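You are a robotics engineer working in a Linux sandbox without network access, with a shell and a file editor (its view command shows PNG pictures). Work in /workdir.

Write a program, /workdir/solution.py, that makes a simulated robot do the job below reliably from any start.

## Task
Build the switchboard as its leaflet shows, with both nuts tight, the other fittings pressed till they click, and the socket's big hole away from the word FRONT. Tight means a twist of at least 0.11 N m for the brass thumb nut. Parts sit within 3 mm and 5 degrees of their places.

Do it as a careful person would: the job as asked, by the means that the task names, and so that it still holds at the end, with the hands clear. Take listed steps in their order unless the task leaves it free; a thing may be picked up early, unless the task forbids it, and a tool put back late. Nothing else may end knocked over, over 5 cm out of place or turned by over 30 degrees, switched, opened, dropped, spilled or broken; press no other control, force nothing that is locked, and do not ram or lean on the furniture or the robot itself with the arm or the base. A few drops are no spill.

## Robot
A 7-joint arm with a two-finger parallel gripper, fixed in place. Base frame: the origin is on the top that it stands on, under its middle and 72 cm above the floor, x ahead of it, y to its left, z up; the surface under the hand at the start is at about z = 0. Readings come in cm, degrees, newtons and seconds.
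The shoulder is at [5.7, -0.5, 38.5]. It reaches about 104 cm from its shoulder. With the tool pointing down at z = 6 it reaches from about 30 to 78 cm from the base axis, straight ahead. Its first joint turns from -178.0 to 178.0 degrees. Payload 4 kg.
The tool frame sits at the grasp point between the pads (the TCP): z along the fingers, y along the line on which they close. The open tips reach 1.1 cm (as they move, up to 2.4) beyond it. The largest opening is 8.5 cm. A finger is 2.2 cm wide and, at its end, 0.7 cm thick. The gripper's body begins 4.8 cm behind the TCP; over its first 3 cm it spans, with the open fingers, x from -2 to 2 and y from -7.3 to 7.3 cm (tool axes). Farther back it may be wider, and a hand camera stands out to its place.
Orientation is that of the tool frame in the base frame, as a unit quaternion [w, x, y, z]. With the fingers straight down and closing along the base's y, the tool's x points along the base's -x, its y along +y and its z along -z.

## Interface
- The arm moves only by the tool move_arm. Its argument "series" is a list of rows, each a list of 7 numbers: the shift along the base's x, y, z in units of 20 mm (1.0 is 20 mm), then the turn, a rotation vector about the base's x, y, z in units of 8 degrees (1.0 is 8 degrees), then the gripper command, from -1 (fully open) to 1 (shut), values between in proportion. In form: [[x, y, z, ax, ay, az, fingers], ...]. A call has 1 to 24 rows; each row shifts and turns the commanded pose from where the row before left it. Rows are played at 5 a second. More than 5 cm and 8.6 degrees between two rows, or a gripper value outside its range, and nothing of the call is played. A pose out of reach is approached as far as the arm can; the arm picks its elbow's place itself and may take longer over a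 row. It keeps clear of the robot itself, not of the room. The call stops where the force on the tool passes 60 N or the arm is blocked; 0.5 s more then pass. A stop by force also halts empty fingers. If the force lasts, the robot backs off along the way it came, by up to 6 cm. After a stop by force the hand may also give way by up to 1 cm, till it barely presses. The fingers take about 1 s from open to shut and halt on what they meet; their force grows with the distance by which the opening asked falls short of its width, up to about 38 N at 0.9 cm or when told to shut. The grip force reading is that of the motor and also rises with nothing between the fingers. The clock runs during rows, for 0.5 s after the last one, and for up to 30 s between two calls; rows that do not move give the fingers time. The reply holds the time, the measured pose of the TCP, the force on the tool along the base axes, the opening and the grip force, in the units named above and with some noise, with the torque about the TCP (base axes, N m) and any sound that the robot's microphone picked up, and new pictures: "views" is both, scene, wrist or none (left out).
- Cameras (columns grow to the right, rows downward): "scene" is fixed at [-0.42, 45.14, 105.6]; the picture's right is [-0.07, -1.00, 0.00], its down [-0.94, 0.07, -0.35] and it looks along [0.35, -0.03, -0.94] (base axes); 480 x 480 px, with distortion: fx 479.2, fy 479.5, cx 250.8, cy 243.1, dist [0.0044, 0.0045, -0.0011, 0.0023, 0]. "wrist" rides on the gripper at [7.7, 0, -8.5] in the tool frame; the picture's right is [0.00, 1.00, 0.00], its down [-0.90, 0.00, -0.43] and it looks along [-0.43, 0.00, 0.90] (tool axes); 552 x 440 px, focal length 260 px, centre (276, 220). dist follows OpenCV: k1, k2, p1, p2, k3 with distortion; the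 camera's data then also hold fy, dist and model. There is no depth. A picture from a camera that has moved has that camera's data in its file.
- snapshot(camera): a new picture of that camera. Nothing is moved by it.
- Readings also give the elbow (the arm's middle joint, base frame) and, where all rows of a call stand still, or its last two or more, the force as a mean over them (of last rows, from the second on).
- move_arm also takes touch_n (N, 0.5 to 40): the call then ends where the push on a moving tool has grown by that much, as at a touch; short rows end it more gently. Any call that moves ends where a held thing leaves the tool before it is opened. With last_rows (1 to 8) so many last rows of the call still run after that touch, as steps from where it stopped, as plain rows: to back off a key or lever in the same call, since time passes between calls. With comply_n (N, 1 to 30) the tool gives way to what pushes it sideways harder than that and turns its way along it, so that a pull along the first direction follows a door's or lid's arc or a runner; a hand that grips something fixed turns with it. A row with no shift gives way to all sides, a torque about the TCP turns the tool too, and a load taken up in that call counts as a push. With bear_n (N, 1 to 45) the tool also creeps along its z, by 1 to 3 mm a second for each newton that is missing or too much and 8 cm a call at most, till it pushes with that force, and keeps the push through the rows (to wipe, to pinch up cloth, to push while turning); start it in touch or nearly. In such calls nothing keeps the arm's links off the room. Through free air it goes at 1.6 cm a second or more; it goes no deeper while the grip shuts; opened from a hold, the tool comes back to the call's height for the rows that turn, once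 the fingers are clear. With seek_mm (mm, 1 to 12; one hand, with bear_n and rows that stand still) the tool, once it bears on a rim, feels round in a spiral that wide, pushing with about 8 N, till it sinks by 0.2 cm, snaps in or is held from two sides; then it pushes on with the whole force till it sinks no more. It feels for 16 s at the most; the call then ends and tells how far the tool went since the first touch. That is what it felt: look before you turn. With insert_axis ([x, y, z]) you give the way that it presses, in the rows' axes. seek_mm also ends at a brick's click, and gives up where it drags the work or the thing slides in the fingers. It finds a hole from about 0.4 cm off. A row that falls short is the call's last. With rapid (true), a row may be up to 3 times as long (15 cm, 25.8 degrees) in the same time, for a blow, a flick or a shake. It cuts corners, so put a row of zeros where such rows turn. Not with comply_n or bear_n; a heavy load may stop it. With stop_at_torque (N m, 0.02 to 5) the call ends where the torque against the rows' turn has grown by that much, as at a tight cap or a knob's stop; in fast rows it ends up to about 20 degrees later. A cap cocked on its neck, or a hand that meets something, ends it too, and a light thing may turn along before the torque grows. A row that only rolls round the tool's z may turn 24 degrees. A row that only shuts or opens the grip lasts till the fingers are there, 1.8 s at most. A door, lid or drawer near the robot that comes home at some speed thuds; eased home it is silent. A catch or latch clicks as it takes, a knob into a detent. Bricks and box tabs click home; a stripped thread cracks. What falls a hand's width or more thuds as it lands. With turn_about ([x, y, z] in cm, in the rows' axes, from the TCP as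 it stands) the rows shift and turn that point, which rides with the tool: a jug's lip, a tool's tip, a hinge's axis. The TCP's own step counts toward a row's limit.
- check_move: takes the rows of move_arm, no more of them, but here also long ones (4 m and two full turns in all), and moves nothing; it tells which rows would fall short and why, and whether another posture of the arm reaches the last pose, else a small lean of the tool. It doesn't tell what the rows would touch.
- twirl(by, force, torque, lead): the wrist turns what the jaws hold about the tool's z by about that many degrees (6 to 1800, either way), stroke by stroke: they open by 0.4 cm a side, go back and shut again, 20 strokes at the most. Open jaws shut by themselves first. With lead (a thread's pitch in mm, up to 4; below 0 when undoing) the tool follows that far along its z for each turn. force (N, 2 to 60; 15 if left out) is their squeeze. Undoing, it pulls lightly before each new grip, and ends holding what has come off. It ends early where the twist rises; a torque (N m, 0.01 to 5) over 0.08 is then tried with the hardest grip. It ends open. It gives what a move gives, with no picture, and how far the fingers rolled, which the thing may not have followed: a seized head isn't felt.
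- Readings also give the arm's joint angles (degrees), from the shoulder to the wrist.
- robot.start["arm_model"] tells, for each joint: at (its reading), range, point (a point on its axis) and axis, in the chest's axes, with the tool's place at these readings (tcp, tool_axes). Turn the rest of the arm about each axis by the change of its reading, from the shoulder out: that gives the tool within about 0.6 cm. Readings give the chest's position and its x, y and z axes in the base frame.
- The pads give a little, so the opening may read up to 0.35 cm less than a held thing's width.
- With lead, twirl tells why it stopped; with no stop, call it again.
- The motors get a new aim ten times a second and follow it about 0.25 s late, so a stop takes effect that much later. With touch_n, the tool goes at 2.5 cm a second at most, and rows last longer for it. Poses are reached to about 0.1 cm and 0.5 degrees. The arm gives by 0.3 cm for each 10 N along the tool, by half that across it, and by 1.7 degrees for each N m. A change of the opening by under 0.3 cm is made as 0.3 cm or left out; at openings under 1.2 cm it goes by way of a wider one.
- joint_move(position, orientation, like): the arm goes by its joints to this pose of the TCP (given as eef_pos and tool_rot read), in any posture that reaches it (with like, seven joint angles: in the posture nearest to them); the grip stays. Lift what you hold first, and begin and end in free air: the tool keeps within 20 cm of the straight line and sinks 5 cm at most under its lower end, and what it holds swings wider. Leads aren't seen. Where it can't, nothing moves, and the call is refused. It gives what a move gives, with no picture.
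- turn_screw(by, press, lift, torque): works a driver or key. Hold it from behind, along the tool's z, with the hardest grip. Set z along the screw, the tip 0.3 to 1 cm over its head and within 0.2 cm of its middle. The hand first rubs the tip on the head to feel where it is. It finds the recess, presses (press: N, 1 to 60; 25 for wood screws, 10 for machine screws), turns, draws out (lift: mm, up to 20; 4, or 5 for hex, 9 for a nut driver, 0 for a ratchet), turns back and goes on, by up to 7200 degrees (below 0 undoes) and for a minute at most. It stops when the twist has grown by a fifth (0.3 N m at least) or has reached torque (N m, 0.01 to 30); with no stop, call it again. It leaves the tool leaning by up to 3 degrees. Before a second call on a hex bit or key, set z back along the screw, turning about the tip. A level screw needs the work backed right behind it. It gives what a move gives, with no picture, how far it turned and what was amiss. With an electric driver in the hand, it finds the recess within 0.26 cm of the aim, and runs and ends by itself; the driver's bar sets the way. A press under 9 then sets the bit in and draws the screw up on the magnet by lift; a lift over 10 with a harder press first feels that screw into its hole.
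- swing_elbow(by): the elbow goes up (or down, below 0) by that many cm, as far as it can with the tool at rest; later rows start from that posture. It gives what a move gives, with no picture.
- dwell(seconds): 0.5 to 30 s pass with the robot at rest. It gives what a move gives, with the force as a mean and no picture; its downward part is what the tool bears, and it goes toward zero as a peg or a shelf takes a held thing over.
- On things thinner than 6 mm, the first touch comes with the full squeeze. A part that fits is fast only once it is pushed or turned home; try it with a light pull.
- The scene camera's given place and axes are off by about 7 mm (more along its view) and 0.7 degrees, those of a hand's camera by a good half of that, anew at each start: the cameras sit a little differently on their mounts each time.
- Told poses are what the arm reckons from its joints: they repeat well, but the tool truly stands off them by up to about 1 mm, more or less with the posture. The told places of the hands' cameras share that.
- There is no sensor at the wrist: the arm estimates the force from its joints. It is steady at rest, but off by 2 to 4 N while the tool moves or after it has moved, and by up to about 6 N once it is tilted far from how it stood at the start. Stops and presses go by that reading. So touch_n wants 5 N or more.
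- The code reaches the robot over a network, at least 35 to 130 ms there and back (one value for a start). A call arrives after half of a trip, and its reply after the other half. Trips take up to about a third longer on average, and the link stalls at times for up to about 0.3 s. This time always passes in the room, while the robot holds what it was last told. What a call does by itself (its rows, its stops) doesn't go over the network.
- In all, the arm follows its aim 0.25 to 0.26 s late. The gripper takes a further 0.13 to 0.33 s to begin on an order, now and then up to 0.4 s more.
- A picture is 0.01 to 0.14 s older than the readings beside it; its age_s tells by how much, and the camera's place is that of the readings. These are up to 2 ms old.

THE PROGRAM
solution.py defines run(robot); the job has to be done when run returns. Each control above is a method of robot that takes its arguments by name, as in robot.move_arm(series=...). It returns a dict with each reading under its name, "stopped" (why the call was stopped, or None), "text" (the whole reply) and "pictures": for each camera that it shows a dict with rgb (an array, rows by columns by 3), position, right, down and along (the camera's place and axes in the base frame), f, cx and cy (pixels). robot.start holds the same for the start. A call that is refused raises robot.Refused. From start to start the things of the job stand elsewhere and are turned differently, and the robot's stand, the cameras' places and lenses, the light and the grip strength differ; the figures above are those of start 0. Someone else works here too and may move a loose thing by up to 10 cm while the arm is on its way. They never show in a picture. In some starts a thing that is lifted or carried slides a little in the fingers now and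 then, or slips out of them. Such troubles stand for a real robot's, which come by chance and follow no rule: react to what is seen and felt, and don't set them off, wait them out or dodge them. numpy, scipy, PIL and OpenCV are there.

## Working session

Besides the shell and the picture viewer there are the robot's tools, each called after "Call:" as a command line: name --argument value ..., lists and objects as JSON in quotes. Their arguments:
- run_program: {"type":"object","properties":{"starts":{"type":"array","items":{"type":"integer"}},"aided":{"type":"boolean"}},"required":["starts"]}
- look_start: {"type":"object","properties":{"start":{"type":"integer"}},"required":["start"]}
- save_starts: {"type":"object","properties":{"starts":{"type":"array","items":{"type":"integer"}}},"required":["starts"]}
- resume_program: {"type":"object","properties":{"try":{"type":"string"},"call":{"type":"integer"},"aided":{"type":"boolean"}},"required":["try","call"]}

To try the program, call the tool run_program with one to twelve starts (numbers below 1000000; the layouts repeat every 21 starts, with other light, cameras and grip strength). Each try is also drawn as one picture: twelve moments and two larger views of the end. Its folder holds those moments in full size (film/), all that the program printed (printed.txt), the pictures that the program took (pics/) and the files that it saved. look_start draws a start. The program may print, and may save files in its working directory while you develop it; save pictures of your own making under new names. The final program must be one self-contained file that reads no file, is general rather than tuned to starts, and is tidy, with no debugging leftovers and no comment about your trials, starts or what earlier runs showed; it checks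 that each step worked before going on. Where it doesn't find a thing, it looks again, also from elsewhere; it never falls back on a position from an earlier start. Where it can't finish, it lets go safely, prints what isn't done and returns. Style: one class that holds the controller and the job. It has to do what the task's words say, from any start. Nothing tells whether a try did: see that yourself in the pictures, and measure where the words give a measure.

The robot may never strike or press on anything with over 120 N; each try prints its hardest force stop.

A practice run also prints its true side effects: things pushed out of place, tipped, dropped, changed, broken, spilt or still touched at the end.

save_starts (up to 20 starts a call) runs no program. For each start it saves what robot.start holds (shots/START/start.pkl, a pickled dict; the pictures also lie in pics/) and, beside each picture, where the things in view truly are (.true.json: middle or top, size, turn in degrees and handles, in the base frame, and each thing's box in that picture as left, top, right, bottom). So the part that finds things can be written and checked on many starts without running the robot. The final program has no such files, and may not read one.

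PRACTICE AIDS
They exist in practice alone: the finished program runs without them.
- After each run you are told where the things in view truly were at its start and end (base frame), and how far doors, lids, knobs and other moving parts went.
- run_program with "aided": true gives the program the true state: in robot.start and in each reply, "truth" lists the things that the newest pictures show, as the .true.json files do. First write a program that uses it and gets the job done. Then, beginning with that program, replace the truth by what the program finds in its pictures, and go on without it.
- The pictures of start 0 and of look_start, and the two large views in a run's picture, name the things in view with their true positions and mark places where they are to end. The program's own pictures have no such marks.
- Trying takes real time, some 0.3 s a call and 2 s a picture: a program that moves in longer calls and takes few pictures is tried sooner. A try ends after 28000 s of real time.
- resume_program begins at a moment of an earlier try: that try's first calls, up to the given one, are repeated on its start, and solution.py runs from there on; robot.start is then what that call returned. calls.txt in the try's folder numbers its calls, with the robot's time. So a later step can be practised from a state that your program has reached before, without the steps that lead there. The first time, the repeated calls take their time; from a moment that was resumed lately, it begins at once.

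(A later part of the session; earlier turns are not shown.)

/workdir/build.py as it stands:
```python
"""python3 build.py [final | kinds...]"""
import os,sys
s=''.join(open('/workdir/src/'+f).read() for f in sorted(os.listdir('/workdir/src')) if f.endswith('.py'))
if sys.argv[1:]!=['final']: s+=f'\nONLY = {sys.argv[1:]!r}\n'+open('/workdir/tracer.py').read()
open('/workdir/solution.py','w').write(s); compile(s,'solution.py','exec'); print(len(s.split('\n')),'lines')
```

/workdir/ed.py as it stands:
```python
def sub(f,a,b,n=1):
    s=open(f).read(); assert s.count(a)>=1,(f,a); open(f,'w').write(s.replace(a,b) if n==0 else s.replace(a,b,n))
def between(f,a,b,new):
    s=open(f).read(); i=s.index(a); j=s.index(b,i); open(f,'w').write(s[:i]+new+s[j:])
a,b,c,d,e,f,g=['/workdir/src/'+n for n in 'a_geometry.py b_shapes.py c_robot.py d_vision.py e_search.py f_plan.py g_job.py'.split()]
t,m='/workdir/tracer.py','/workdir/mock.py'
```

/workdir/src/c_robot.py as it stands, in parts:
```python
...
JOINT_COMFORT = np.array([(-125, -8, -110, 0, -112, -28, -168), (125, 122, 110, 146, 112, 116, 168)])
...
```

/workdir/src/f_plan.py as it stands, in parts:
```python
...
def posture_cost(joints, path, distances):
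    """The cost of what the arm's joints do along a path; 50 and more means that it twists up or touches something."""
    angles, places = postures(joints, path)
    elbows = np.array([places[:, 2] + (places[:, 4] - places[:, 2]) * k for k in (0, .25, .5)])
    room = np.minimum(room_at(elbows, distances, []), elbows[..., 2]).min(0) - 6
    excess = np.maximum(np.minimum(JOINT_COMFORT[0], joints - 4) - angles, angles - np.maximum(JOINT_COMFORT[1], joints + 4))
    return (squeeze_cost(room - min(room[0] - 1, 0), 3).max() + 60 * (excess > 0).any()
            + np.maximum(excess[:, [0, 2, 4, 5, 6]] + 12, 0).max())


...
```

```bash
cd /workdir && cat src/d_vision.py src/e_search.py
```

```text
# ---------------------------------------------------------------------------------------------
# Colours. A pixel is described by log green, log red/green and log green/blue, each less the
# table's value. Every row is one look of a material: its share, mean and spread.

LOOKS = np.array([
    (WOOD, .65, -.05, 0, 0, .2, .025, .075), (WOOD, .22, -.45, .04, .1, .25, .035, .09),
    (WOOD, .04, -1.1, .12, .15, .4, .07, .16), (WOOD, .09, .15, -.03, -.15, .15, .03, .08),
    (WHITE, .6, .33, -.21, -.57, .24, .03, .07), (WHITE, .27, -.1, -.17, -.48, .27, .04, .08),
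    (WHITE, .13, -.42, -.11, -.36, .35, .05, .11),
    (DARK, .55, -.76, -.21, -.6, .27, .04, .08), (DARK, .45, -1.4, -.06, -.3, .45, .1, .22),
    (GREY, .75, 0, -.23, -.62, .2, .03, .07), (GREY, .25, -.7, -.15, -.47, .44, .05, .11),
    (ORANGE, .65, -.1, .35, .56, .25, .06, .27), (ORANGE, .35, -.8, .55, .88, .3, .11, .28),
    (RED, .45, -1.7, 1.15, -.13, .4, .25, .2), (RED, .55, -.9, .6, -.25, .4, .25, .25),
    (BRASS, .45, -.2, .06, .72, .22, .04, .18), (BRASS, .3, -.8, .23, .88, .4, .1, .3),
    (BRASS, .17, .16, .01, .5, .2, .035, .15), (BRASS, .08, .6, -.15, 0, .15, .08, .3),
    (BROWN, .75, -.42, .04, -.29, .23, .055, .11), (BROWN, .25, -1.3, .2, -.05, .42, .09, .22),
])
TONE_LOW, TONE_STEP, TONE_COUNT = np.array([-2.6, -.45, -1.]), np.array([.1, .02, .04]), np.array([38, 80, 60])


def colour_tables():
    """For each tone: the evidence for each colour against the background, and the chance that it is not the table."""
    tones = (TONE_LOW + TONE_STEP * np.indices(TONE_COUNT).reshape(3, -1).T).astype(np.float32)
    density = np.full((ANY, len(tones)), .003, np.float32)
    for colour, share, *look in LOOKS:
        mean, spread = np.array(look[:3]), np.array(look[3:])
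        density[int(colour)] += share * np.exp(-.5 * (((tones - mean) / spread) ** 2).sum(1)) / spread.prod() / 15.7
    other = .25 * density[1:].mean(0)
    background = .75 * density[WOOD] + other
    foreign = other / background
    evidence = np.clip(np.log(density / background), -2, 2) / 2
    evidence[WOOD] = -.6 * foreign
    return np.vstack([evidence, 0 * foreign]).astype(np.float32), foreign.astype(np.float32)


EVIDENCE, FOREIGN = colour_tables()


def table_tone(tones, guess=None):
    """The tone of the table's wood among a picture's pixels."""
    tones = tones[::4, ::4].reshape(-1, 3)
    if guess is None:
        warm = tones[(tones[:, 2] > .45) & (tones[:, 1] > .08) & (tones[:, 0] > 4)]
        guess = np.median(warm if len(warm) else tones, 0)
    for _ in range(3):
        near = tones[(np.abs(tones - guess) < (.6, .05, .15)).all(1)]
        if len(near) > 600:
            guess = np.array([np.percentile(near[:, 0], 60), *np.median(near[:, 1:], 0)])
    return guess


def tones_of(rgb):
    red, green, blue = cv2.split(np.log(cv2.GaussianBlur(rgb.astype(np.float32), (0, 0), .6) + 6))
    return cv2.merge([green, red - green, green - blue])


# ---------------------------------------------------------------------------------------------
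# Pictures


def develop(shot, tool, opening, lens, wood):
    """Prepares a picture of the hand's camera for measuring."""
    left, _, right = np.linalg.svd(np.array([shot['right'], shot['down'], shot['along']]).T)
    rgb = np.asarray(shot['rgb'])
    tones = tones_of(rgb)
    wood = table_tone(tones, wood)
    steps = np.clip(np.rint((tones - (wood + TONE_LOW).astype(np.float32)) / TONE_STEP.astype(np.float32)),
                    0, TONE_COUNT - 1).astype(np.int32)
    picture = SimpleNamespace(
        shot=shot, rgb=rgb, wood=wood, tool=tool, opening=opening, told=pose(left @ right, shot['position']),
        focal=shot['f'], centre=np.array([shot['cx'], shot['cy']]) - .5,
        tone=(steps[..., 0] * TONE_COUNT[1] + steps[..., 1]) * TONE_COUNT[2] + steps[..., 2])
    mount(picture, lens)
    return picture


def mount(picture, lens):
    """Corrects the camera's told place by its measured offset, and masks the fingers."""
    picture.camera = picture.told @ lens
    picture.inverse = inv(picture.camera)
    hand = np.zeros(picture.tone.shape, np.uint8)
    for (half, outline), side in product(finger_pieces(picture.opening), (-1, 1)):
        corners = apply(picture.tool, [(x, side * y, z) for x in (-half, half) for y, z in outline])
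        cv2.fillConvexPoly(hand, cv2.convexHull(subpixels(project(picture, corners))), 1, shift=4)
    hand[-16:] = 1
    picture.clear = cv2.dilate(hand, np.ones((5, 5), np.uint8)) == 0


def project(picture, points):
    local = apply(picture.inverse, points)
    return local[..., :2] / np.maximum(local[..., 2:], .5) * picture.focal + picture.centre


def scale_at(picture, point):
    """Pixels per cm at a point."""
    return picture.focal / max(apply(picture.inverse, point)[2], .5)


def sample(image, pixels, outside=0., method=cv2.INTER_LINEAR):
    """An image's values at an array of pixels with two leading axes."""
    return cv2.remap(image, pixels.astype(np.float32), None, method, borderValue=outside)


def in_view(picture, points, margin=0):
    pixels = np.rint(project(picture, points)).astype(int)
    size = np.array(picture.clear.shape[::-1])
    within = ((pixels >= margin) & (pixels < size - margin)).all(-1) & (apply(picture.inverse, points)[..., 2] > 3)
    pixels = np.clip(pixels, 0, size - 1)
    return within & picture.clear[pixels[..., 1], pixels[..., 0]]


def subpixels(pixels):
    return np.rint(np.clip(pixels, -3e4, 3e4) * 16).astype(np.int32)


def paint(image, picture, thing, origin=(0, 0), zoom=1.):
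    """Draws a thing's colour numbers into an image whose corner lies at a pixel of the picture."""
    shape = thing.shape
    eye = (picture.camera[:3, 3] - thing.pose[:3, 3]) @ thing.pose[:3, :3]
    depth = np.maximum(shape.low[:, 2] - eye[2], eye[2] - shape.high[:, 2])[shape.face_owner]
    pixels = subpixels((project(picture, apply(thing.pose, shape.corners)) - origin + .5) * zoom - .5)
    facing = ((eye - shape.corners[shape.face_start[:-1]]) * shape.normals).sum(1) > 0
    order = np.lexsort((shape.normals[:, 2], -depth))
    for face in order[facing[order]]:
        cv2.fillConvexPoly(image, pixels[shape.face_start[face]:shape.face_start[face + 1]],
                           int(shape.colours[shape.face_owner[face]]), shift=4)
    return image


def window(picture, things, margin, zoom):
    """A magnified window on some things: its corner in the picture and, for each of its pixels, the picture's pixel."""
    pixels = project(picture, np.vstack([apply(thing.pose, thing.shape.corners) for thing in things]))
    low = np.clip(pixels.min(0) - margin, -60, 600)
    size = np.ceil((np.clip(pixels.max(0) + margin, low + 2, 620) - low) * zoom).astype(int)
    return low, np.dstack(np.meshgrid(*[(np.arange(n) + .5) / zoom - .5 for n in size])) + low


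def unexplained(picture, things, margin=2):
    """The pixels that show neither the fingers nor one of these things."""
    image = np.zeros(picture.clear.shape, np.uint8)
    for thing in things:
        if (apply(picture.inverse @ thing.pose, thing.shape.corners)[:, 2] > 2).all():
            paint(image, picture, thing)
    return picture.clear & (cv2.dilate(image, np.ones((2 * margin + 1,) * 2, np.uint8)) == 0)


def new_thing(kind, frame):
    return SimpleNamespace(kind=kind, shape=SHAPES[kind], pose=frame, agreement=0., trust=0., riders=[])


def move_thing(thing, motion):
    for member in [thing, *thing.riders]:
        member.pose = motion @ member.pose


def middle_of(thing):
    return apply(thing.pose, thing.shape.middle)


# ---------------------------------------------------------------------------------------------
# Matching a part's colours to pictures


def match(pictures, masks, guesses, radius):
    """Slides each guessed thing over the table, up to a radius, to where its colours fit the pictures best.

    All guesses lie at about one place. They come back best first.
    """
    centre = middle_of(guesses[0])
    span = np.linspace(-radius, radius, 2 * int(radius / .24) + 1)
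    offsets = np.array([(x, y, 0) for x in span for y in span if np.hypot(x, y) < 1.1 * radius])
    totals = np.zeros((len(guesses), len(offsets)), np.float32)
    for picture, mask in zip(pictures, masks):
        scale = scale_at(picture, centre)
        zoom = 5 / scale
        low, lookup = window(picture, guesses[::len(guesses) // 12 + 1], .8 * scale, zoom)
        images = np.array([paint(np.zeros(lookup.shape[:2], np.uint8), picture, guess, low, zoom) for guess in guesses])
        near = np.array([cv2.dilate(image, np.ones((5, 5), np.uint8)) > 0 for image in images])
        slides = project(picture, centre + offsets) - project(picture, centre)
        for colour in range(ANY):
            chosen = (images == colour) & near
            used = chosen.any(0)
            if used.any():
                patches = sample(EVIDENCE[colour][picture.tone] * mask, lookup[used] + slides[:, None])
                totals += chosen[:, used].astype(np.float32) @ patches.T
    for guess, total in zip(guesses, totals):
        guess.pose, guess.score = shifted(guess.pose, offsets[total.argmax()]), total.max()
    return sorted(guesses, key=lambda guess: -guess.score)


def appraise(pictures, masks, thing):
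    """Rates how well a thing's colours fit the pictures.

    score: the evidence in square cm; quality: its mean over the thing; sight: the share of the
    thing in view; crowding: the share of its surroundings that is neither table nor explained.
    """
    score = area = whole = rim_score = rim_area = 0
    for picture, mask in zip(pictures, masks):
        scale = scale_at(picture, middle_of(thing))
        low, lookup = window(picture, [thing], .6 * scale, 12 / scale)
        image = paint(np.zeros(lookup.shape[:2], np.uint8), picture, thing, low, 12 / scale)
        tone = sample(picture.tone.astype(np.float32), lookup, method=cv2.INTER_NEAREST).astype(int)
        shown = sample(mask.astype(np.uint8), lookup, method=cv2.INTER_NEAREST) > 0
        rim = (cv2.dilate(image, np.ones((11, 11), np.uint8)) > 0) & (image == 0) & shown
        own = (image > 0) & (image != ANY)
        score += EVIDENCE[image[own & shown], tone[own & shown]].sum()
        area += (own & shown).sum()
        whole += own.sum()
        rim_score += FOREIGN[tone[rim]].sum()
        rim_area += rim.sum()
    thing.score, thing.quality = (score - .6 * rim_score) / 144 / len(pictures), score / (area + 1)
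    thing.sight, thing.crowding = area / (whole + 1), rim_score / (rim_area + 1)
    thing.trust = min(thing.quality, .6) + thing.agreement - thing.crowding - 2 * max(0, .6 - thing.sight)
    return thing


def brightness(picture, points):
    """The log brightness at some points; NaN at those out of view."""
    values = sample(picture.rgb, project(picture, points)[None])[0, :, 1]
    return np.where(in_view(picture, points), np.log(values + 6.), np.nan)


# ---------------------------------------------------------------------------------------------
# Fitting a part's edges to pictures


def hidden(points, eye, thing, skip=None):
    """Which points a thing's boxes hide from an eye; each point's own box may be skipped."""
    frame, shape = inv(thing.pose), thing.shape
    start = apply(frame, points)[:, None]
    ray = apply(frame, eye) - start + 1e-9
    margin = np.where(shape.boxy, .015, .08 * (shape.high - shape.low)[:, 0])[:, None] * [1, 1, 0] + [0, 0, .015]
    near, far = (shape.low + margin - start) / ray, (shape.high - margin - start) / ray
    enter, leave = np.minimum(near, far).max(2), np.maximum(near, far).min(2)
    hit = (leave > np.maximum(enter, 0)) & (enter < 1) & (shape.high[:, 2] > shape.low[:, 2])
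    if skip is not None:
        hit[np.arange(len(points)), skip] = False
    return hit.any(1)


def find_edges(picture, thing, others, reach):
    """Looks up to some pixels across each visible piece of a thing's edges for the edge in the picture.

    Returns the pieces' middles in the thing's frame, the pixels found, the directions across and weights.
    """
    shape, eye = thing.shape, picture.camera[:3, 3]
    middle = (shape.start + shape.end) / 2
    ray = apply(inv(thing.pose), eye) - middle
    first, second = (ray * shape.first).sum(1) > 0, (ray * shape.second).sum(1) > 0
    points = apply(thing.pose, middle)
    use = np.where(shape.smooth, first != second, first | second) & in_view(picture, points, 5)
    use[use] = ~hidden(points[use], eye, thing, shape.owner[use])
    for other in others:
        if other is not thing and use.any():
            use[use] = ~hidden(points[use], eye, other)
    start, end = (project(picture, apply(thing.pose, ends[use])) for ends in (shape.start, shape.end))
    if not len(start):
        return np.zeros((0, 3)), start, start, np.zeros(0)
    along = end - start
    length = norm(along, axis=1) + 1e-9
    across = along[:, ::-1] * [-1, 1] / length[:, None]
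    steps = np.arange(-reach - 1, reach + 1.01, .5)
    pixels = (start[:, None, None] + np.linspace(.1, .9, 5)[:, None, None] * along[:, None, None]
              + steps[:, None] * across[:, None, None]).reshape(-1, len(steps), 2)
    profile = sample(picture.rgb, pixels, method=cv2.INTER_CUBIC).reshape(len(start), 5, -1, 3).mean(1)
    profile = profile @ np.array([[.3, .5, .2], [1.2, -1.2, 0], [0, 1.2, -1.2]]).T * 120 / np.exp(picture.wood[0])
    slope = norm(profile[:, 2:] - profile[:, :-2], axis=2)
    steps = steps[2:-2]
    peak = (slope[:, 1:-1] >= slope[:, :-2]) & (slope[:, 1:-1] > slope[:, 2:])
    centre = project(picture, points[use])
    inner = project(picture, apply(thing.pose, (shape.low + shape.high)[shape.owner[use]] / 2)) - centre
    inward = np.sign((inner * across).sum(1))[:, None]
    beside = np.rint(centre[:, None] + (steps + 1.5 * inward)[..., None] * across[:, None]).astype(int)
    beside = np.clip(beside, 0, np.array(picture.tone.shape[::-1]) - 1)
    own = EVIDENCE[shape.colours[shape.owner[use]][:, None], picture.tone[beside[..., 1], beside[..., 0]]]
    appeal = peak * np.sqrt(slope[:, 1:-1]) * np.exp(-(steps / reach) ** 2) * (1.6 + own)
    rows, best = np.arange(len(start)), appeal.argmax(1)
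    before, top, after = (slope[rows, best + k] for k in range(3))
    offset = steps[best] + np.clip(.25 * (before - after) / np.minimum(before - 2 * top + after, -1e-6), -.5, .5)
    weight = np.clip((top - 3) / 15, 0, 1) * (appeal.max(1) > 0) * np.minimum(length / 6, 1)
    return middle[use], centre + offset[:, None] * across, across, weight


def fit_edges(pictures, things, spread, others=(), axes=np.eye(3), reaches=(4, 3, 2, 2), lens=None):
    """Moves things, each with its riders, till their edges lie on those of the pictures.

    spread: how far they are expected to be off, as shifts and turns along some axes. Given a lens,
    the camera's offset is fitted along with them, and returned.
    """
    count = 6 * len(things)
    stiffness = 1 / np.r_[np.tile(spread, len(things)), [1e-6] * 6 if lens is None else [.7] * 3 + [1.] * 3] ** 2
    moved = np.zeros(count + 6)
    members = [(index, member) for index, thing in enumerate(things) for member in [thing, *thing.riders]]
    scenery = [*others, *[member for _, member in members]]
    for reach in reaches:
        found = [(picture, index, member, find_edges(picture, member, scenery, reach))
                 for picture in pictures for index, member in members]
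        for _ in range(3):
            hessian, gradient = np.diag(stiffness), stiffness * moved
            agreeing, total = np.zeros((2, len(things)))
            for picture, index, member, (local, pixels, across, weight) in found:
                points = apply(member.pose, local)
                seen = apply(picture.inverse, points)
                miss = ((project(picture, points) - pixels) * across).sum(1)
                slope = np.c_[across, -(across * seen[:, :2]).sum(1) / seen[:, 2]] * picture.focal / seen[:, 2:]
                push = slope @ picture.camera[:3, :3].T
                jacobian = np.zeros((len(miss), count + 6))
                jacobian[:, 6 * index:6 * index + 6] = np.c_[
                    push @ axes, np.radians(np.cross(points - middle_of(things[index]), push)) @ axes]
                jacobian[:, count:] = -np.c_[slope, np.radians(np.cross(seen, slope))]
                belief = weight / (1 + (miss / max(.5, reach / 4)) ** 2)
                hessian += jacobian.T @ (jacobian * belief[:, None])
                gradient += jacobian.T @ (belief * miss)
                agreeing[index] += (weight * (np.abs(miss) < 1)).sum()
                total[index] += np.minimum(1, weight + .3).sum()
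            step = -np.linalg.solve(hessian, gradient)
            moved += step
            for index, thing in enumerate(things):
                pivot = pose(axes, middle_of(thing))
                move_thing(thing, pivot @ nudge(step[6 * index:6 * index + 6]) @ inv(pivot))
                thing.agreement = agreeing[index] / (total[index] + 1)
            if lens is not None:
                lens = lens @ nudge(step[count:])
                for picture in pictures:
                    picture.camera = picture.told @ lens
                    picture.inverse = inv(picture.camera)
    return lens

# ---------------------------------------------------------------------------------------------
# Searching the table

ON_TABLE = (1., 1., .02, .1, .1, 10.)
LIKELY, SURE = .6, .9
UPRIGHT = (0, 0, 0)
ON_SIDE = (0, 87, 0)


def plan_view(pictures, layers, centre, radius, height, cell, method=cv2.INTER_LINEAR):
    """Samples each picture's layer on a level square grid; NaN where the picture doesn't show it."""
    span = np.arange(-radius, radius + cell / 2, cell, dtype=np.float32)
    points = np.dstack([*np.meshgrid(span + centre[0], span + centre[1]), np.full((len(span),) * 2, height)])
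    return points, np.array([sample(layer.astype(np.float32), project(picture, points), np.nan, method)
                             for picture, layer in zip(pictures, layers)])


def mean_known(values):
    known = ~np.isnan(values)
    return np.where(known, values, 0).sum(0) / np.maximum(known.sum(0), 1)


def best_views(pictures, masks, point, count=3):
    """The pictures, with their masks, that show a point from nearest."""
    near = [(scale_at(picture, point) * in_view(picture, point + 2.5 * np.array([X, -X, Y, -Y, 0 * Z])).mean() ** 2
             * -(point - picture.camera[:3, 3])[2] / norm(point - picture.camera[:3, 3]) ** 2, index)
            for index, picture in enumerate(pictures)]
    near = sorted(near, reverse=True)
    chosen = [index for worth, index in near[:count] if worth > .25 * near[0][0]]
    return [pictures[index] for index in chosen], [masks[index] for index in chosen]


def find_long(kind, pictures, others, centre, radius, lift=0.):
    """Finds the base, the grid or the cover lying level at some height."""
    shape, cell = SHAPES[kind], .5
    colour = {'base': WHITE, 'grid': GREY, 'cover': BROWN}[kind]
    solids = np.flatnonzero(shape.colours == colour)
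    masks = [unexplained(picture, others) for picture in pictures]
    layers = [np.where(mask, EVIDENCE[colour][picture.tone], np.nan) for picture, mask in zip(pictures, masks)]
    points, views = plan_view(pictures, layers, centre, radius + 16, lift + shape.high[solids, 2].max(), cell)
    evidence = mean_known(views).astype(np.float32)
    span = np.arange(-32, 32.1, 1 / 3) * cell
    local = np.dstack(np.meshgrid(span, span)).reshape(-1, 2)
    own = inside(local, shape.low[solids, :2] - 1e-3, shape.high[solids, :2] + 1e-3)
    around = inside(local, shape.low[solids, :2] - 1.5, shape.high[solids, :2] + 1.5) & ~own
    pattern = (own / own.sum() - around / around.sum()).reshape(len(span), -1).astype(np.float32)
    yaws = range(0, 180, 4)
    turned = [cv2.warpAffine(pattern, cv2.getRotationMatrix2D((96, 96), -yaw, 1), pattern.shape) for yaw in yaws]
    fits = np.array([cv2.matchTemplate(evidence, cv2.blur(image, (3, 3))[::3, ::3].copy(), cv2.TM_CCORR)
                     for image in turned])
    best, points, found = fits.max(0), points[32:-32, 32:-32], []
    while len(found) < 5 and best.max() > 0 and not any(thing.trust > SURE for thing in found):
        peak = np.unravel_index(best.argmax(), best.shape)
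        best[norm(points - points[peak], axis=2) < 10] = 0
        yaw = yaws[fits[:, peak[0], peak[1]].argmax()]
        views = best_views(pictures, masks, points[peak], 4)
        if views[0]:
            thing = match(*views, [new_thing(kind, level(*points[peak][:2], lift, yaw + flip + change))
                                   for flip in (0, 180)[:1 + (kind == 'grid')] for change in (-3, -1.5, 0, 1.5, 3)], 1.2)[0]
            fit_edges(views[0], [thing], ON_TABLE, others)
            found.append(appraise(*views, thing))
    return max(found, key=lambda thing: thing.trust, default=None)


def find_spots(pictures, masks, centre, radius, lift=0.):
    """The middles of small patches that are not table in any picture and have table round them."""
    cell = .3
    layers = [np.where(mask, FOREIGN[picture.tone], np.nan) for picture, mask in zip(pictures, masks)]
    points, views = plan_view(pictures, layers, centre, radius + 6, lift + .8, cell)
    least = np.fmin.reduce(views, 0)
    solid = np.nan_to_num(least + mean_known(views)).astype(np.float32) / 2
    distance = norm(np.indices((37, 37)) - 18, axis=0) * cell
    ring = ((distance > 4.2) & (distance < 5.4)).astype(np.float32)
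    blob = cv2.GaussianBlur(solid, (0, 0), 2) + cv2.GaussianBlur(solid, (0, 0), 5)
    bare = cv2.filter2D(np.where(np.isnan(least), .5, 1 - least).astype(np.float32), -1, ring / ring.sum())
    peaks = (blob == cv2.dilate(blob, np.ones((11, 11), np.uint8))) & (blob > .5) & (bare > .5)
    return [point for point in points[peaks] if norm(point[:2] - centre[:2]) <= radius]


def poses_to_try(kind, tumbled):
    """The tilts in which a part can lie, each with the turns about the vertical that look different."""
    half, full = range(0, 180, 15), range(0, 360, 15)
    if kind in ROUND:
        return [(UPRIGHT, [0])] + [((90, 0, 0), full)] * tumbled + [((180, 0, 0), [0])] * (tumbled and kind == 'knob')
    if kind in NARROW:
        return [(ON_SIDE, full), (UPRIGHT, half)] + [((84, 0, 0), full), ((180, 0, 0), half)] * tumbled
    upright = {'terminal': half, 'regulator': range(0, 90, 15), 'socket': full}[kind]
    side = 90 if kind == 'terminal' else 85
    return [(UPRIGHT, upright)] + [((side, 0, 0), full), ((0, side, 0), full), ((180, 0, 0), half)] * tumbled


def read_face(pictures, thing):
    """Tells an upright socket, and which way it faces, from the regulator by its three holes."""
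    holes = np.array([(0, 1.1, 3.6), (-.95, -.7, 3.6), (.95, -.7, 3.6)])
    face = np.array([(x, y, 3.6) for x in np.linspace(-1.8, 1.8, 7) for y in np.linspace(-1.8, 1.8, 7)])
    turns = [thing.pose @ level(0, 0, 0, yaw) for yaw in (0, 90, 180, 270)]
    plain = [np.median(np.nan_to_num(brightness(picture, apply(thing.pose, face)), nan=5)) for picture in pictures]
    depth = [mean_known(np.array([tone - brightness(picture, apply(frame, holes))
                                  for picture, tone in zip(pictures, plain)])).min() for frame in turns]
    if max(depth) > .3:
        return new_thing('socket', turns[int(np.argmax(depth))])
    return new_thing('regulator', thing.pose)


def lettering(pictures, base, side):
    """How much darker the base's board is where the word FRONT would be on this side; NaN if out of sight."""
    strip = np.array([(x, side * y, 1.2) for x in np.linspace(-1.2, 1.2, 13) for y in (3.2, 3.45, 3.7)])
    darkness = []
    for picture in pictures:
        word, left, right = (brightness(picture, apply(base.pose, strip + X * x)).mean() for x in (0, -3, 3))
        if not hidden(apply(base.pose, strip + Z * .05), picture.camera[:3, 3], base).any():
            darkness.append(np.fmin(left, right) - word)
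    return np.fmax.reduce(darkness + [np.nan])


def stands_at(things, thing):
    """Whether one of some things stands where this one does."""
    return any(norm(middle_of(thing) - middle_of(other)) < 2 for other in things)


def merit(thing):
    return thing.score * (thing.agreement + 1)


def identify(pictures, masks, others, point, kinds, tumbled=False, lift=0.):
    """Tells which of some kinds of part lies at a point, and how; None if none does."""
    pictures, masks = best_views(pictures, masks, point)
    if not pictures:
        return None
    _, (tones,) = plan_view(pictures[:1], [np.where(masks[0], pictures[0].tone, 0)], point, 2.6, point[2], .2,
                            cv2.INTER_NEAREST)
    present = (EVIDENCE[:, np.nan_to_num(tones).astype(int)] > .4).sum((1, 2)) * .04 > .6
    guesses = [new_thing(kind, level(*point[:2], lift, yaw) @ resting(kind, tilt))
               for kind in kinds if present[SHAPES[kind].colours[int(kind in NARROW + WIDE)]]
               for tilt, yaws in poses_to_try(kind, tumbled) for yaw in yaws]
    if not guesses:
        return None
    guesses = match(pictures[:2], masks, guesses, 2.)
    if appraise(pictures, masks, guesses[0]).quality < .1 or guesses[0].crowding > .5:
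        return None
    finalists = []
    for guess in guesses[:16]:
        if len(finalists) < 5 and not any(guess.kind == other.kind and norm(guess.pose[:3, 2] - other.pose[:3, 2]) < .4
                                          for other in finalists):
            finalists.append(guess)
    for index, guess in enumerate(finalists):
        fit_edges(pictures, [guess], ON_TABLE, others, reaches=(3, 2, 2))
        if guess.kind in WIDE and guess.pose[2, 2] > .9:
            guess = finalists[index] = read_face(pictures, guess)
            fit_edges(pictures, [guess], ON_TABLE, others, reaches=(2,))
        appraise(pictures, masks, guess)
    return max(finalists, key=merit)
```

```bash
cd /workdir && cat > /tmp/e1.py <<'EOF'
from ed import *
sub(f, """    excess = np.maximum(np.minimum(JOINT_COMFORT[0], joints - 4) - angles, angles - np.maximum(JOINT_COMFORT[1], joints + 4))
""", """    low, high = np.minimum(JOINT_COMFORT[0], angles[0] - 4), np.maximum(JOINT_COMFORT[1], angles[0] + 4)
    excess = np.maximum(low - angles, angles - high)
""")
EOF
PYTHONPATH=. python3 /tmp/e1.py && python3 build.py && cat mocks.sh && ./mocks.sh 6 12 13 15 2>&1 | tail -30
```

```text
1786 lines
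#!/bin/bash
# runs mocks two at a time
printf '%s\n' "$@" | xargs -P2 -I{} sh -c 'timeout 260 python3 mock.py {} 2>&1 | cut -c1-330 || echo "{} timeout"'
The switchboard is built.
== 6 t 913 compute 60 calls 332 pics 49 lifts 20 refusals 3 noway 2 swings 10 [] []
The switchboard is built.
== 12 t 931 compute 70 calls 316 pics 43 lifts 20 refusals 0 noway 3 swings 4 [] []
The switchboard is built.
== 13 t 901 compute 57 calls 324 pics 46 lifts 21 refusals 0 noway 4 swings 5 [] []
The switchboard is built.
== 15 t 946 compute 58 calls 361 pics 47 lifts 24 refusals 0 noway 4 swings 8 [] []
```

```bash
cd /workdir && cat tracer.py build.py
```

```text
# ----- development tracing (not part of the final program)
import pickle as _pickle, time as _time, traceback as _tb
np.set_printoptions(precision=2, suppress=True, linewidth=200)
_STD = ('t:', 'eef_pos', 'tool_rot', 'ft_force', 'mean force', 'moment', 'grip_width', 'finger_force', 'joint', 'elbow', 'chest', 'truth')
def _d(v):
    if isinstance(v, SimpleNamespace) and hasattr(v, 'kind'):
        R = v.pose[:3, :3]
        return f"{v.kind}{middle_of(v)} y{bearing(R[:, 0]) if abs(R[2, 2]) > .7 else bearing(R[:, 2]):.1f} up{R[2, 2]:.2f} ag{v.agreement:.2f} tr{v.trust:.2f}"
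    if isinstance(v, SimpleNamespace) and hasattr(v, 'skew'):
        return f"grasp{polar(v.tool[None])[0].round(0)} fin{int(v.final)} p{v.pitch} sk{v.skew} w{v.width:.1f} c{v.cost:.0f}"
    if isinstance(v, np.ndarray) and v.shape == (4, 4): return f"P{v[:3, 3]}{polar(v[None])[0, 3:].round(0)}"
    if isinstance(v, SimpleNamespace): return 'pic'
    if isinstance(v, list): return f'[{len(v)}]'
    return str(v)
class _Robot:
    def __init__(s, robot, out):
        s.r, s.start, s.Refused, s.n, s.out, s.log = robot, robot.start, robot.Refused, 0, out, []
    def __getattr__(s, name):
        def f(**k):
            o = getattr(s.r, name)(**k); s.n += 1
            s.log.append((name, k, {a: ({c: {d: e for d, e in p.items() if d != 'rgb'} for c, p in b.items()} if a == 'pictures' else b) for a, b in o.items()}))
            extra = ' | '.join(l for l in o['text'].split('\n') if not l.startswith(_STD))
            if name == 'check_move':
                if 'every row' not in extra: s.out(f'  #{s.n} check {extra[:230]}')
            elif name == 'swing_elbow': s.out(f"  #{s.n} swing q{np.round(o['joint angles']).astype(int)}")
            elif extra or set(k) - {'series', 'views'}:
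                s.out(f"  #{s.n} {name[:5]} {dict((a, b) for a, b in k.items() if a in ('touch_n', 'seek_mm'))} z{o['eef_pos'][2]} F{o['ft_force']} w{o['grip_width']} {extra.replace('the commanded pose now lies on the row', '')[:200]}")
            return o
        return f
class Traced(SwitchboardBuilder):
    def __init__(s, robot):
        s.lines = []; s.depth = 0
        super().__init__(_Robot(robot, s.say))
    def say(s, text): s.lines.append(text)
    def dump(s):
        open('trace.txt', 'w').write('\n'.join(s.lines) + '\n'); _pickle.dump(s.robot.log, open('calls.pkl', 'wb'))
def _wrap(name, extra=None):
    inner = getattr(SwitchboardBuilder, name)
    def f(s, *a, **k):
        if name == 'plan_grasp' and s.held: return inner(s, *a, **k)
        if name == 'complete': s.say(f'===== {a} t={s.reply["t"]}')
        try: r = inner(s, *a, **k)
        except RuntimeError as e:
            if not hasattr(e, 'told'): s.say(f'!! #{s.robot.n} t{s.reply["t"]:.0f} {name}: {e}'); e.told = 1
            raise
        s.say(f'#{s.robot.n} t{s.reply["t"]:.0f} {name}({", ".join(map(_d, a)) if name not in ("plan_grasp", "take", "insert", "press_home", "recognise", "travel") else ""}) -> {_d(r)} {extra(s, *a) if extra else ""}')
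        if name == 'complete': s.dump()
        return r
    setattr(Traced, name, f)
def _hold(s, *a):
    h = s.grasp.hold; return f'{h[:3, 3]} rot{np.degrees(h[:3, 2] * [1, 1, 0])}'
for _n, _e in dict(complete=None, plan_grasp=None, recognise=None, take=lambda s, *a: f"w{s.reply['grip_width']} " + (_hold(s) if s.held else ''),
                   plan_set_down=None, search=None, find_assembly=None, tighten=None, press_home=None,
                   settle=lambda s, g: f'err{(s.tool - g)[:3, 3]}{turn_between(g, s.tool)}',
                   insert=lambda s, k, seat: f'left{(s.tool - seat)[:3, 3]}', push=None,
                   measure_hold=lambda s, *a: _hold(s) + f' {_d(s.held)}',
                   follow_assembly=lambda s, *a: _d(s.base) + (' ' + _d(s.grid) if s.grid else ''),
                   calibrate=lambda s, *a: f'{s.lens[:3, 3]} {turn_between(np.eye(4), s.lens)}',
                   take_stock=lambda s, *a: '\n    ' + '\n    '.join([_d(p) for p in s.loose] + ['hint ' + _d(p) for p in s.hints[:6]])).items():
    _wrap(_n, _e)
ATTEMPTS = 3
def run(robot):
    b = Traced(robot)
    b.steps = [s for s in b.steps if not ONLY or s[0] in ONLY]
    if ONLY:
        b.missing = lambda kind: sum(st[0] in family_of(kind) for st in b.steps + [s for s in LEAFLET if s[0] not in ONLY]) - sum(p.kind in family_of(kind) for p in b.loose)
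    try: b.build()
    except Exception: print(_tb.format_exc()[-1500:]); b.say(_tb.format_exc())
    print('t', b.reply['t'], 'calls', b.robot.n); b.dump()
_pc, _why = posture_cost, []
def posture_cost(joints, path, distances):
    c = _pc(joints, path, distances)
    if c >= 50:
        A, P = postures(joints, path); E = np.array([P[:, 2] + (P[:, 4] - P[:, 2]) * k for k in (0, .25, .5)]); r = np.minimum(room_at(E, distances, []), E[..., 2]).min(0) - 6
        _why.append(f'c{c:.0f} max{np.abs(A).max(0).astype(int)} end{A[-1].astype(int)} room{r.min():.0f}@{r.argmin()}/{len(r)} elbow{P[r.argmin(), 2].round()}')
    return c
SwitchboardBuilder.routes.__globals__['posture_cost'] = posture_cost
def _tr(s, *a):
    r = f"{_d(a[0])} q{np.round(s.reply['joint angles']).astype(int)} {_why[0] if _why else ''}"; _why.clear(); return r
_wrap('travel', _tr); _wrap('unwind', lambda s: f"q{np.round(s.reply['joint angles']).astype(int)}")
"""python3 build.py [final | kinds...]"""
import os,sys
s=''.join(open('/workdir/src/'+f).read() for f in sorted(os.listdir('/workdir/src')) if f.endswith('.py'))
if sys.argv[1:]!=['final']: s+=f'\nONLY = {sys.argv[1:]!r}\n'+open('/workdir/tracer.py').read()
open('/workdir/solution.py','w').write(s); compile(s,'solution.py','exec'); print(len(s.split('\n')),'lines')
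```

Call:
run_program --starts '[0,2,6]' --aided true

```text
start 0: the program ran to its end; ended at 1071 s after 374 calls; force stops 0; side effects: none; picture: runs/021_start0/film.png
truly, at the start (base frame, cm): switchboard base middle [29.6, 35.3, 3.7], turned -88.0 degrees; grid frame middle [20.1, 32.2, 0.4], turned -90.0 degrees; terminal block middle [27.1, 70.2, 0.8], turned -75.0 degrees; brass thumb nut middle [36.0, 64.8, 0.5], turned -4.0 degrees; brass thumb nut middle [21.4, 11.8, 0.5], turned -52.0 degrees; rocker module middle [21.6, 56.6, 1.1], turned -92.0 degrees; rocker module middle [52.7, 77.3, 1.1], turned -58.0 degrees; rocker module middle [38.2, 12.5, 1.1], turned -80.0 degrees; fan regulator module middle [12.4, 49.5, 2.3], turned 51.0 degrees; red indicator module middle [52.8, 8.8, 1.1], turned 133.0 degrees; socket module middle [23.9, 79.8, 1.8], turned 77.0 degrees; black charger module middle [39.7, 59.4, 1.1], turned 55.0 degrees; cover plate middle [40.1, 31.5, 0.7], turned -90.0 degrees; regulator knob middle [12.2, 35.5, 0.8], turned -139.0 degrees; arcade stick leaflet middle [58.1, -20.5, 13.3], turned -90.0 degrees; ball top middle [38.8, -2.2, 1.6], turned -90.0 degrees
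truly, at the end (base frame, cm): switchboard base middle [29.6, 35.3, 3.7], turned -89.0 degrees; grid frame middle [29.7, 35.4, 6.0], turned -88.0 degrees; rocker module middle [29.4, 42.5, 6.2], turned -88.0 degrees; rocker module middle [29.5, 40.1, 6.2], turned -88.0 degrees; rocker module middle [29.4, 44.8, 6.2], turned 91.0 degrees; fan regulator module middle [29.6, 36.6, 6.5], turned 92.0 degrees; red indicator module middle [29.7, 33.1, 6.1], turned -88.0 degrees; socket module middle [29.8, 29.5, 6.0], turned -89.0 degrees; black charger module middle [29.9, 26.0, 6.0], turned -89.0 degrees; cover plate middle [29.7, 35.4, 7.1], turned -88.0 degrees; regulator knob middle [29.6, 36.6, 8.6], turned -164.0 degrees; switchboard leaflet middle [57.0, 45.8, 13.3], turned -88.0 degrees; steel thumb nut middle [28.8, 3.5, 0.5], turned -90.0 degrees; steel thumb nut middle [34.8, 3.5, 0.5], turned -90.0 degrees
Setback: the grid slipped out of the fingers.
Setback: the nut slipped out of the fingers.
The switchboard is built.
t 1071.4 calls 374

start 2: the program ran to its end; ended at 950 s after 286 calls; force stops 0; side effects: none; picture: runs/021_start2/film.png
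truly, at the start (base frame, cm): switchboard base middle [29.7, 32.5, 3.7], turned -89.0 degrees; grid frame middle [15.8, 30.6, 0.4], turned -102.0 degrees; terminal block middle [33.5, 60.7, 0.8], turned 175.0 degrees; brass thumb nut middle [24.6, 59.5, 0.5], turned -93.0 degrees; brass thumb nut middle [33.6, 2.7, 0.5], turned 40.0 degrees; rocker module middle [15.1, 62.0, 1.1], turned -56.0 degrees; rocker module middle [33.0, 75.2, 1.1], turned 49.0 degrees; rocker module middle [51.0, 7.3, 1.1], turned 25.0 degrees; fan regulator module middle [11.9, 73.1, 2.3], turned 11.0 degrees; red indicator module middle [40.1, 9.7, 1.1], turned 39.0 degrees; socket module middle [17.9, 50.9, 1.8], turned 142.0 degrees; black charger module middle [25.1, 65.3, 1.1], turned -90.0 degrees; cover plate middle [41.6, 28.8, 0.7], turned -90.0 degrees; regulator knob middle [42.7, 74.6, 0.8], turned -69.0 degrees; switchboard leaflet middle [56.7, 40.4, 13.3], turned -88.0 degrees
truly, at the end (base frame, cm): switchboard base middle [29.8, 32.5, 3.7], turned -89.0 degrees; grid frame middle [29.8, 32.5, 6.0], turned -89.0 degrees; terminal block middle [29.8, 32.5, 2.4], turned 92.0 degrees; brass thumb nut middle [30.0, 20.1, 6.8], turned -143.0 degrees; brass thumb nut middle [29.5, 44.9, 6.8], turned 79.0 degrees; rocker module middle [16.4, 38.5, 1.9], turned -80.0 degrees; rocker module middle [33.0, 75.2, 1.1], turned 49.0 degrees; rocker module middle [29.6, 41.2, 7.3], turned -89.0 degrees; fan regulator module middle [11.9, 73.1, 2.3], turned 11.0 degrees; red indicator module middle [40.1, 9.7, 1.1], turned 39.0 degrees; socket module middle [17.9, 50.9, 1.8], turned 142.0 degrees; black charger module middle [25.1, 65.3, 1.1], turned -90.0 degrees; cover plate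 middle [41.6, 28.8, 0.7], turned -90.0 degrees; regulator knob middle [42.7, 74.6, 0.8], turned -69.0 degrees; switchboard leaflet middle [56.7, 40.4, 13.3], turned -88.0 degrees
Setback: the rocker is not fast.
Setback: the rocker does not go in.
Setback: the rocker does not go in.
Stopped, as the rocker could not be fitted. Not fitted: rocker, rocker, rocker, regulator, indicator, socket, charger, cover, knob.
t 950.3 calls 286

start 6: the program ran to its end; ended at 879 s after 271 calls; force stops 0; side effects: none; picture: runs/021_start6/film.png
truly, at the start (base frame, cm): switchboard base middle [26.0, 28.6, 3.7], turned -93.0 degrees; grid frame middle [14.0, 26.7, 0.4], turned -90.0 degrees; terminal block middle [3.1, 56.3, 0.8], turned 2.0 degrees; brass thumb nut middle [10.0, 45.2, 0.5], turned -76.0 degrees; brass thumb nut middle [19.9, 4.2, 0.5], turned -17.0 degrees; rocker module middle [23.4, 62.1, 1.1], turned -165.0 degrees; rocker module middle [31.6, 72.9, 1.1], turned 179.0 degrees; rocker module middle [51.9, 13.9, 1.1], turned -18.0 degrees; fan regulator module middle [25.8, 54.2, 2.3], turned 160.0 degrees; red indicator module middle [31.9, 8.6, 1.1], turned -84.0 degrees; socket module middle [33.0, 56.7, 1.8], turned -96.0 degrees; black charger module middle [5.1, 37.6, 1.1], turned -134.0 degrees; cover plate middle [35.8, 30.0, 0.7], turned -90.0 degrees; regulator knob middle [25.2, 68.9, 0.8], turned -60.0 degrees; switchboard leaflet middle [51.8, 47.2, 13.3], turned -86.0 degrees
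truly, at the end (base frame, cm): switchboard base middle [26.2, 28.5, 3.7], turned -92.0 degrees; grid frame middle [26.2, 28.6, 6.0], turned -93.0 degrees; terminal block middle [26.2, 28.5, 2.4], turned -93.0 degrees; brass thumb nut middle [25.7, 16.1, 6.8], turned -38.0 degrees; brass thumb nut middle [26.7, 40.9, 6.8], turned 13.0 degrees; rocker module middle [26.5, 35.6, 6.2], turned -93.0 degrees; rocker module middle [26.4, 33.3, 6.2], turned -92.0 degrees; rocker module middle [26.7, 38.0, 6.2], turned -93.0 degrees; fan regulator module middle [26.3, 29.8, 6.5], turned 87.0 degrees; red indicator module middle [40.3, 6.2, 1.9], turned 120.0 degrees; socket module middle [33.0, 56.7, 1.8], turned -96.0 degrees; black charger module middle [5.1, 37.6, 1.1], turned -134.0 degrees; cover plate middle [35.8, 30.0, 0.7], turned -90.0 degrees; regulator knob middle [25.2, 68.9, 0.8], turned -60.0 degrees; steel thumb nut middle [29.8, -1.5, 0.5], turned -90.0 degrees; ball top middle [33.8, -7.2, 1.6], turned -90.0 degrees
Setback: the place of the indicator is out of reach.
Setback: the place of the indicator is out of reach.
Setback: the indicator slipped out of the fingers.
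Stopped, as the indicator could not be fitted. Not fitted: indicator, socket, charger, cover, knob.
t 878.6 calls 271
```

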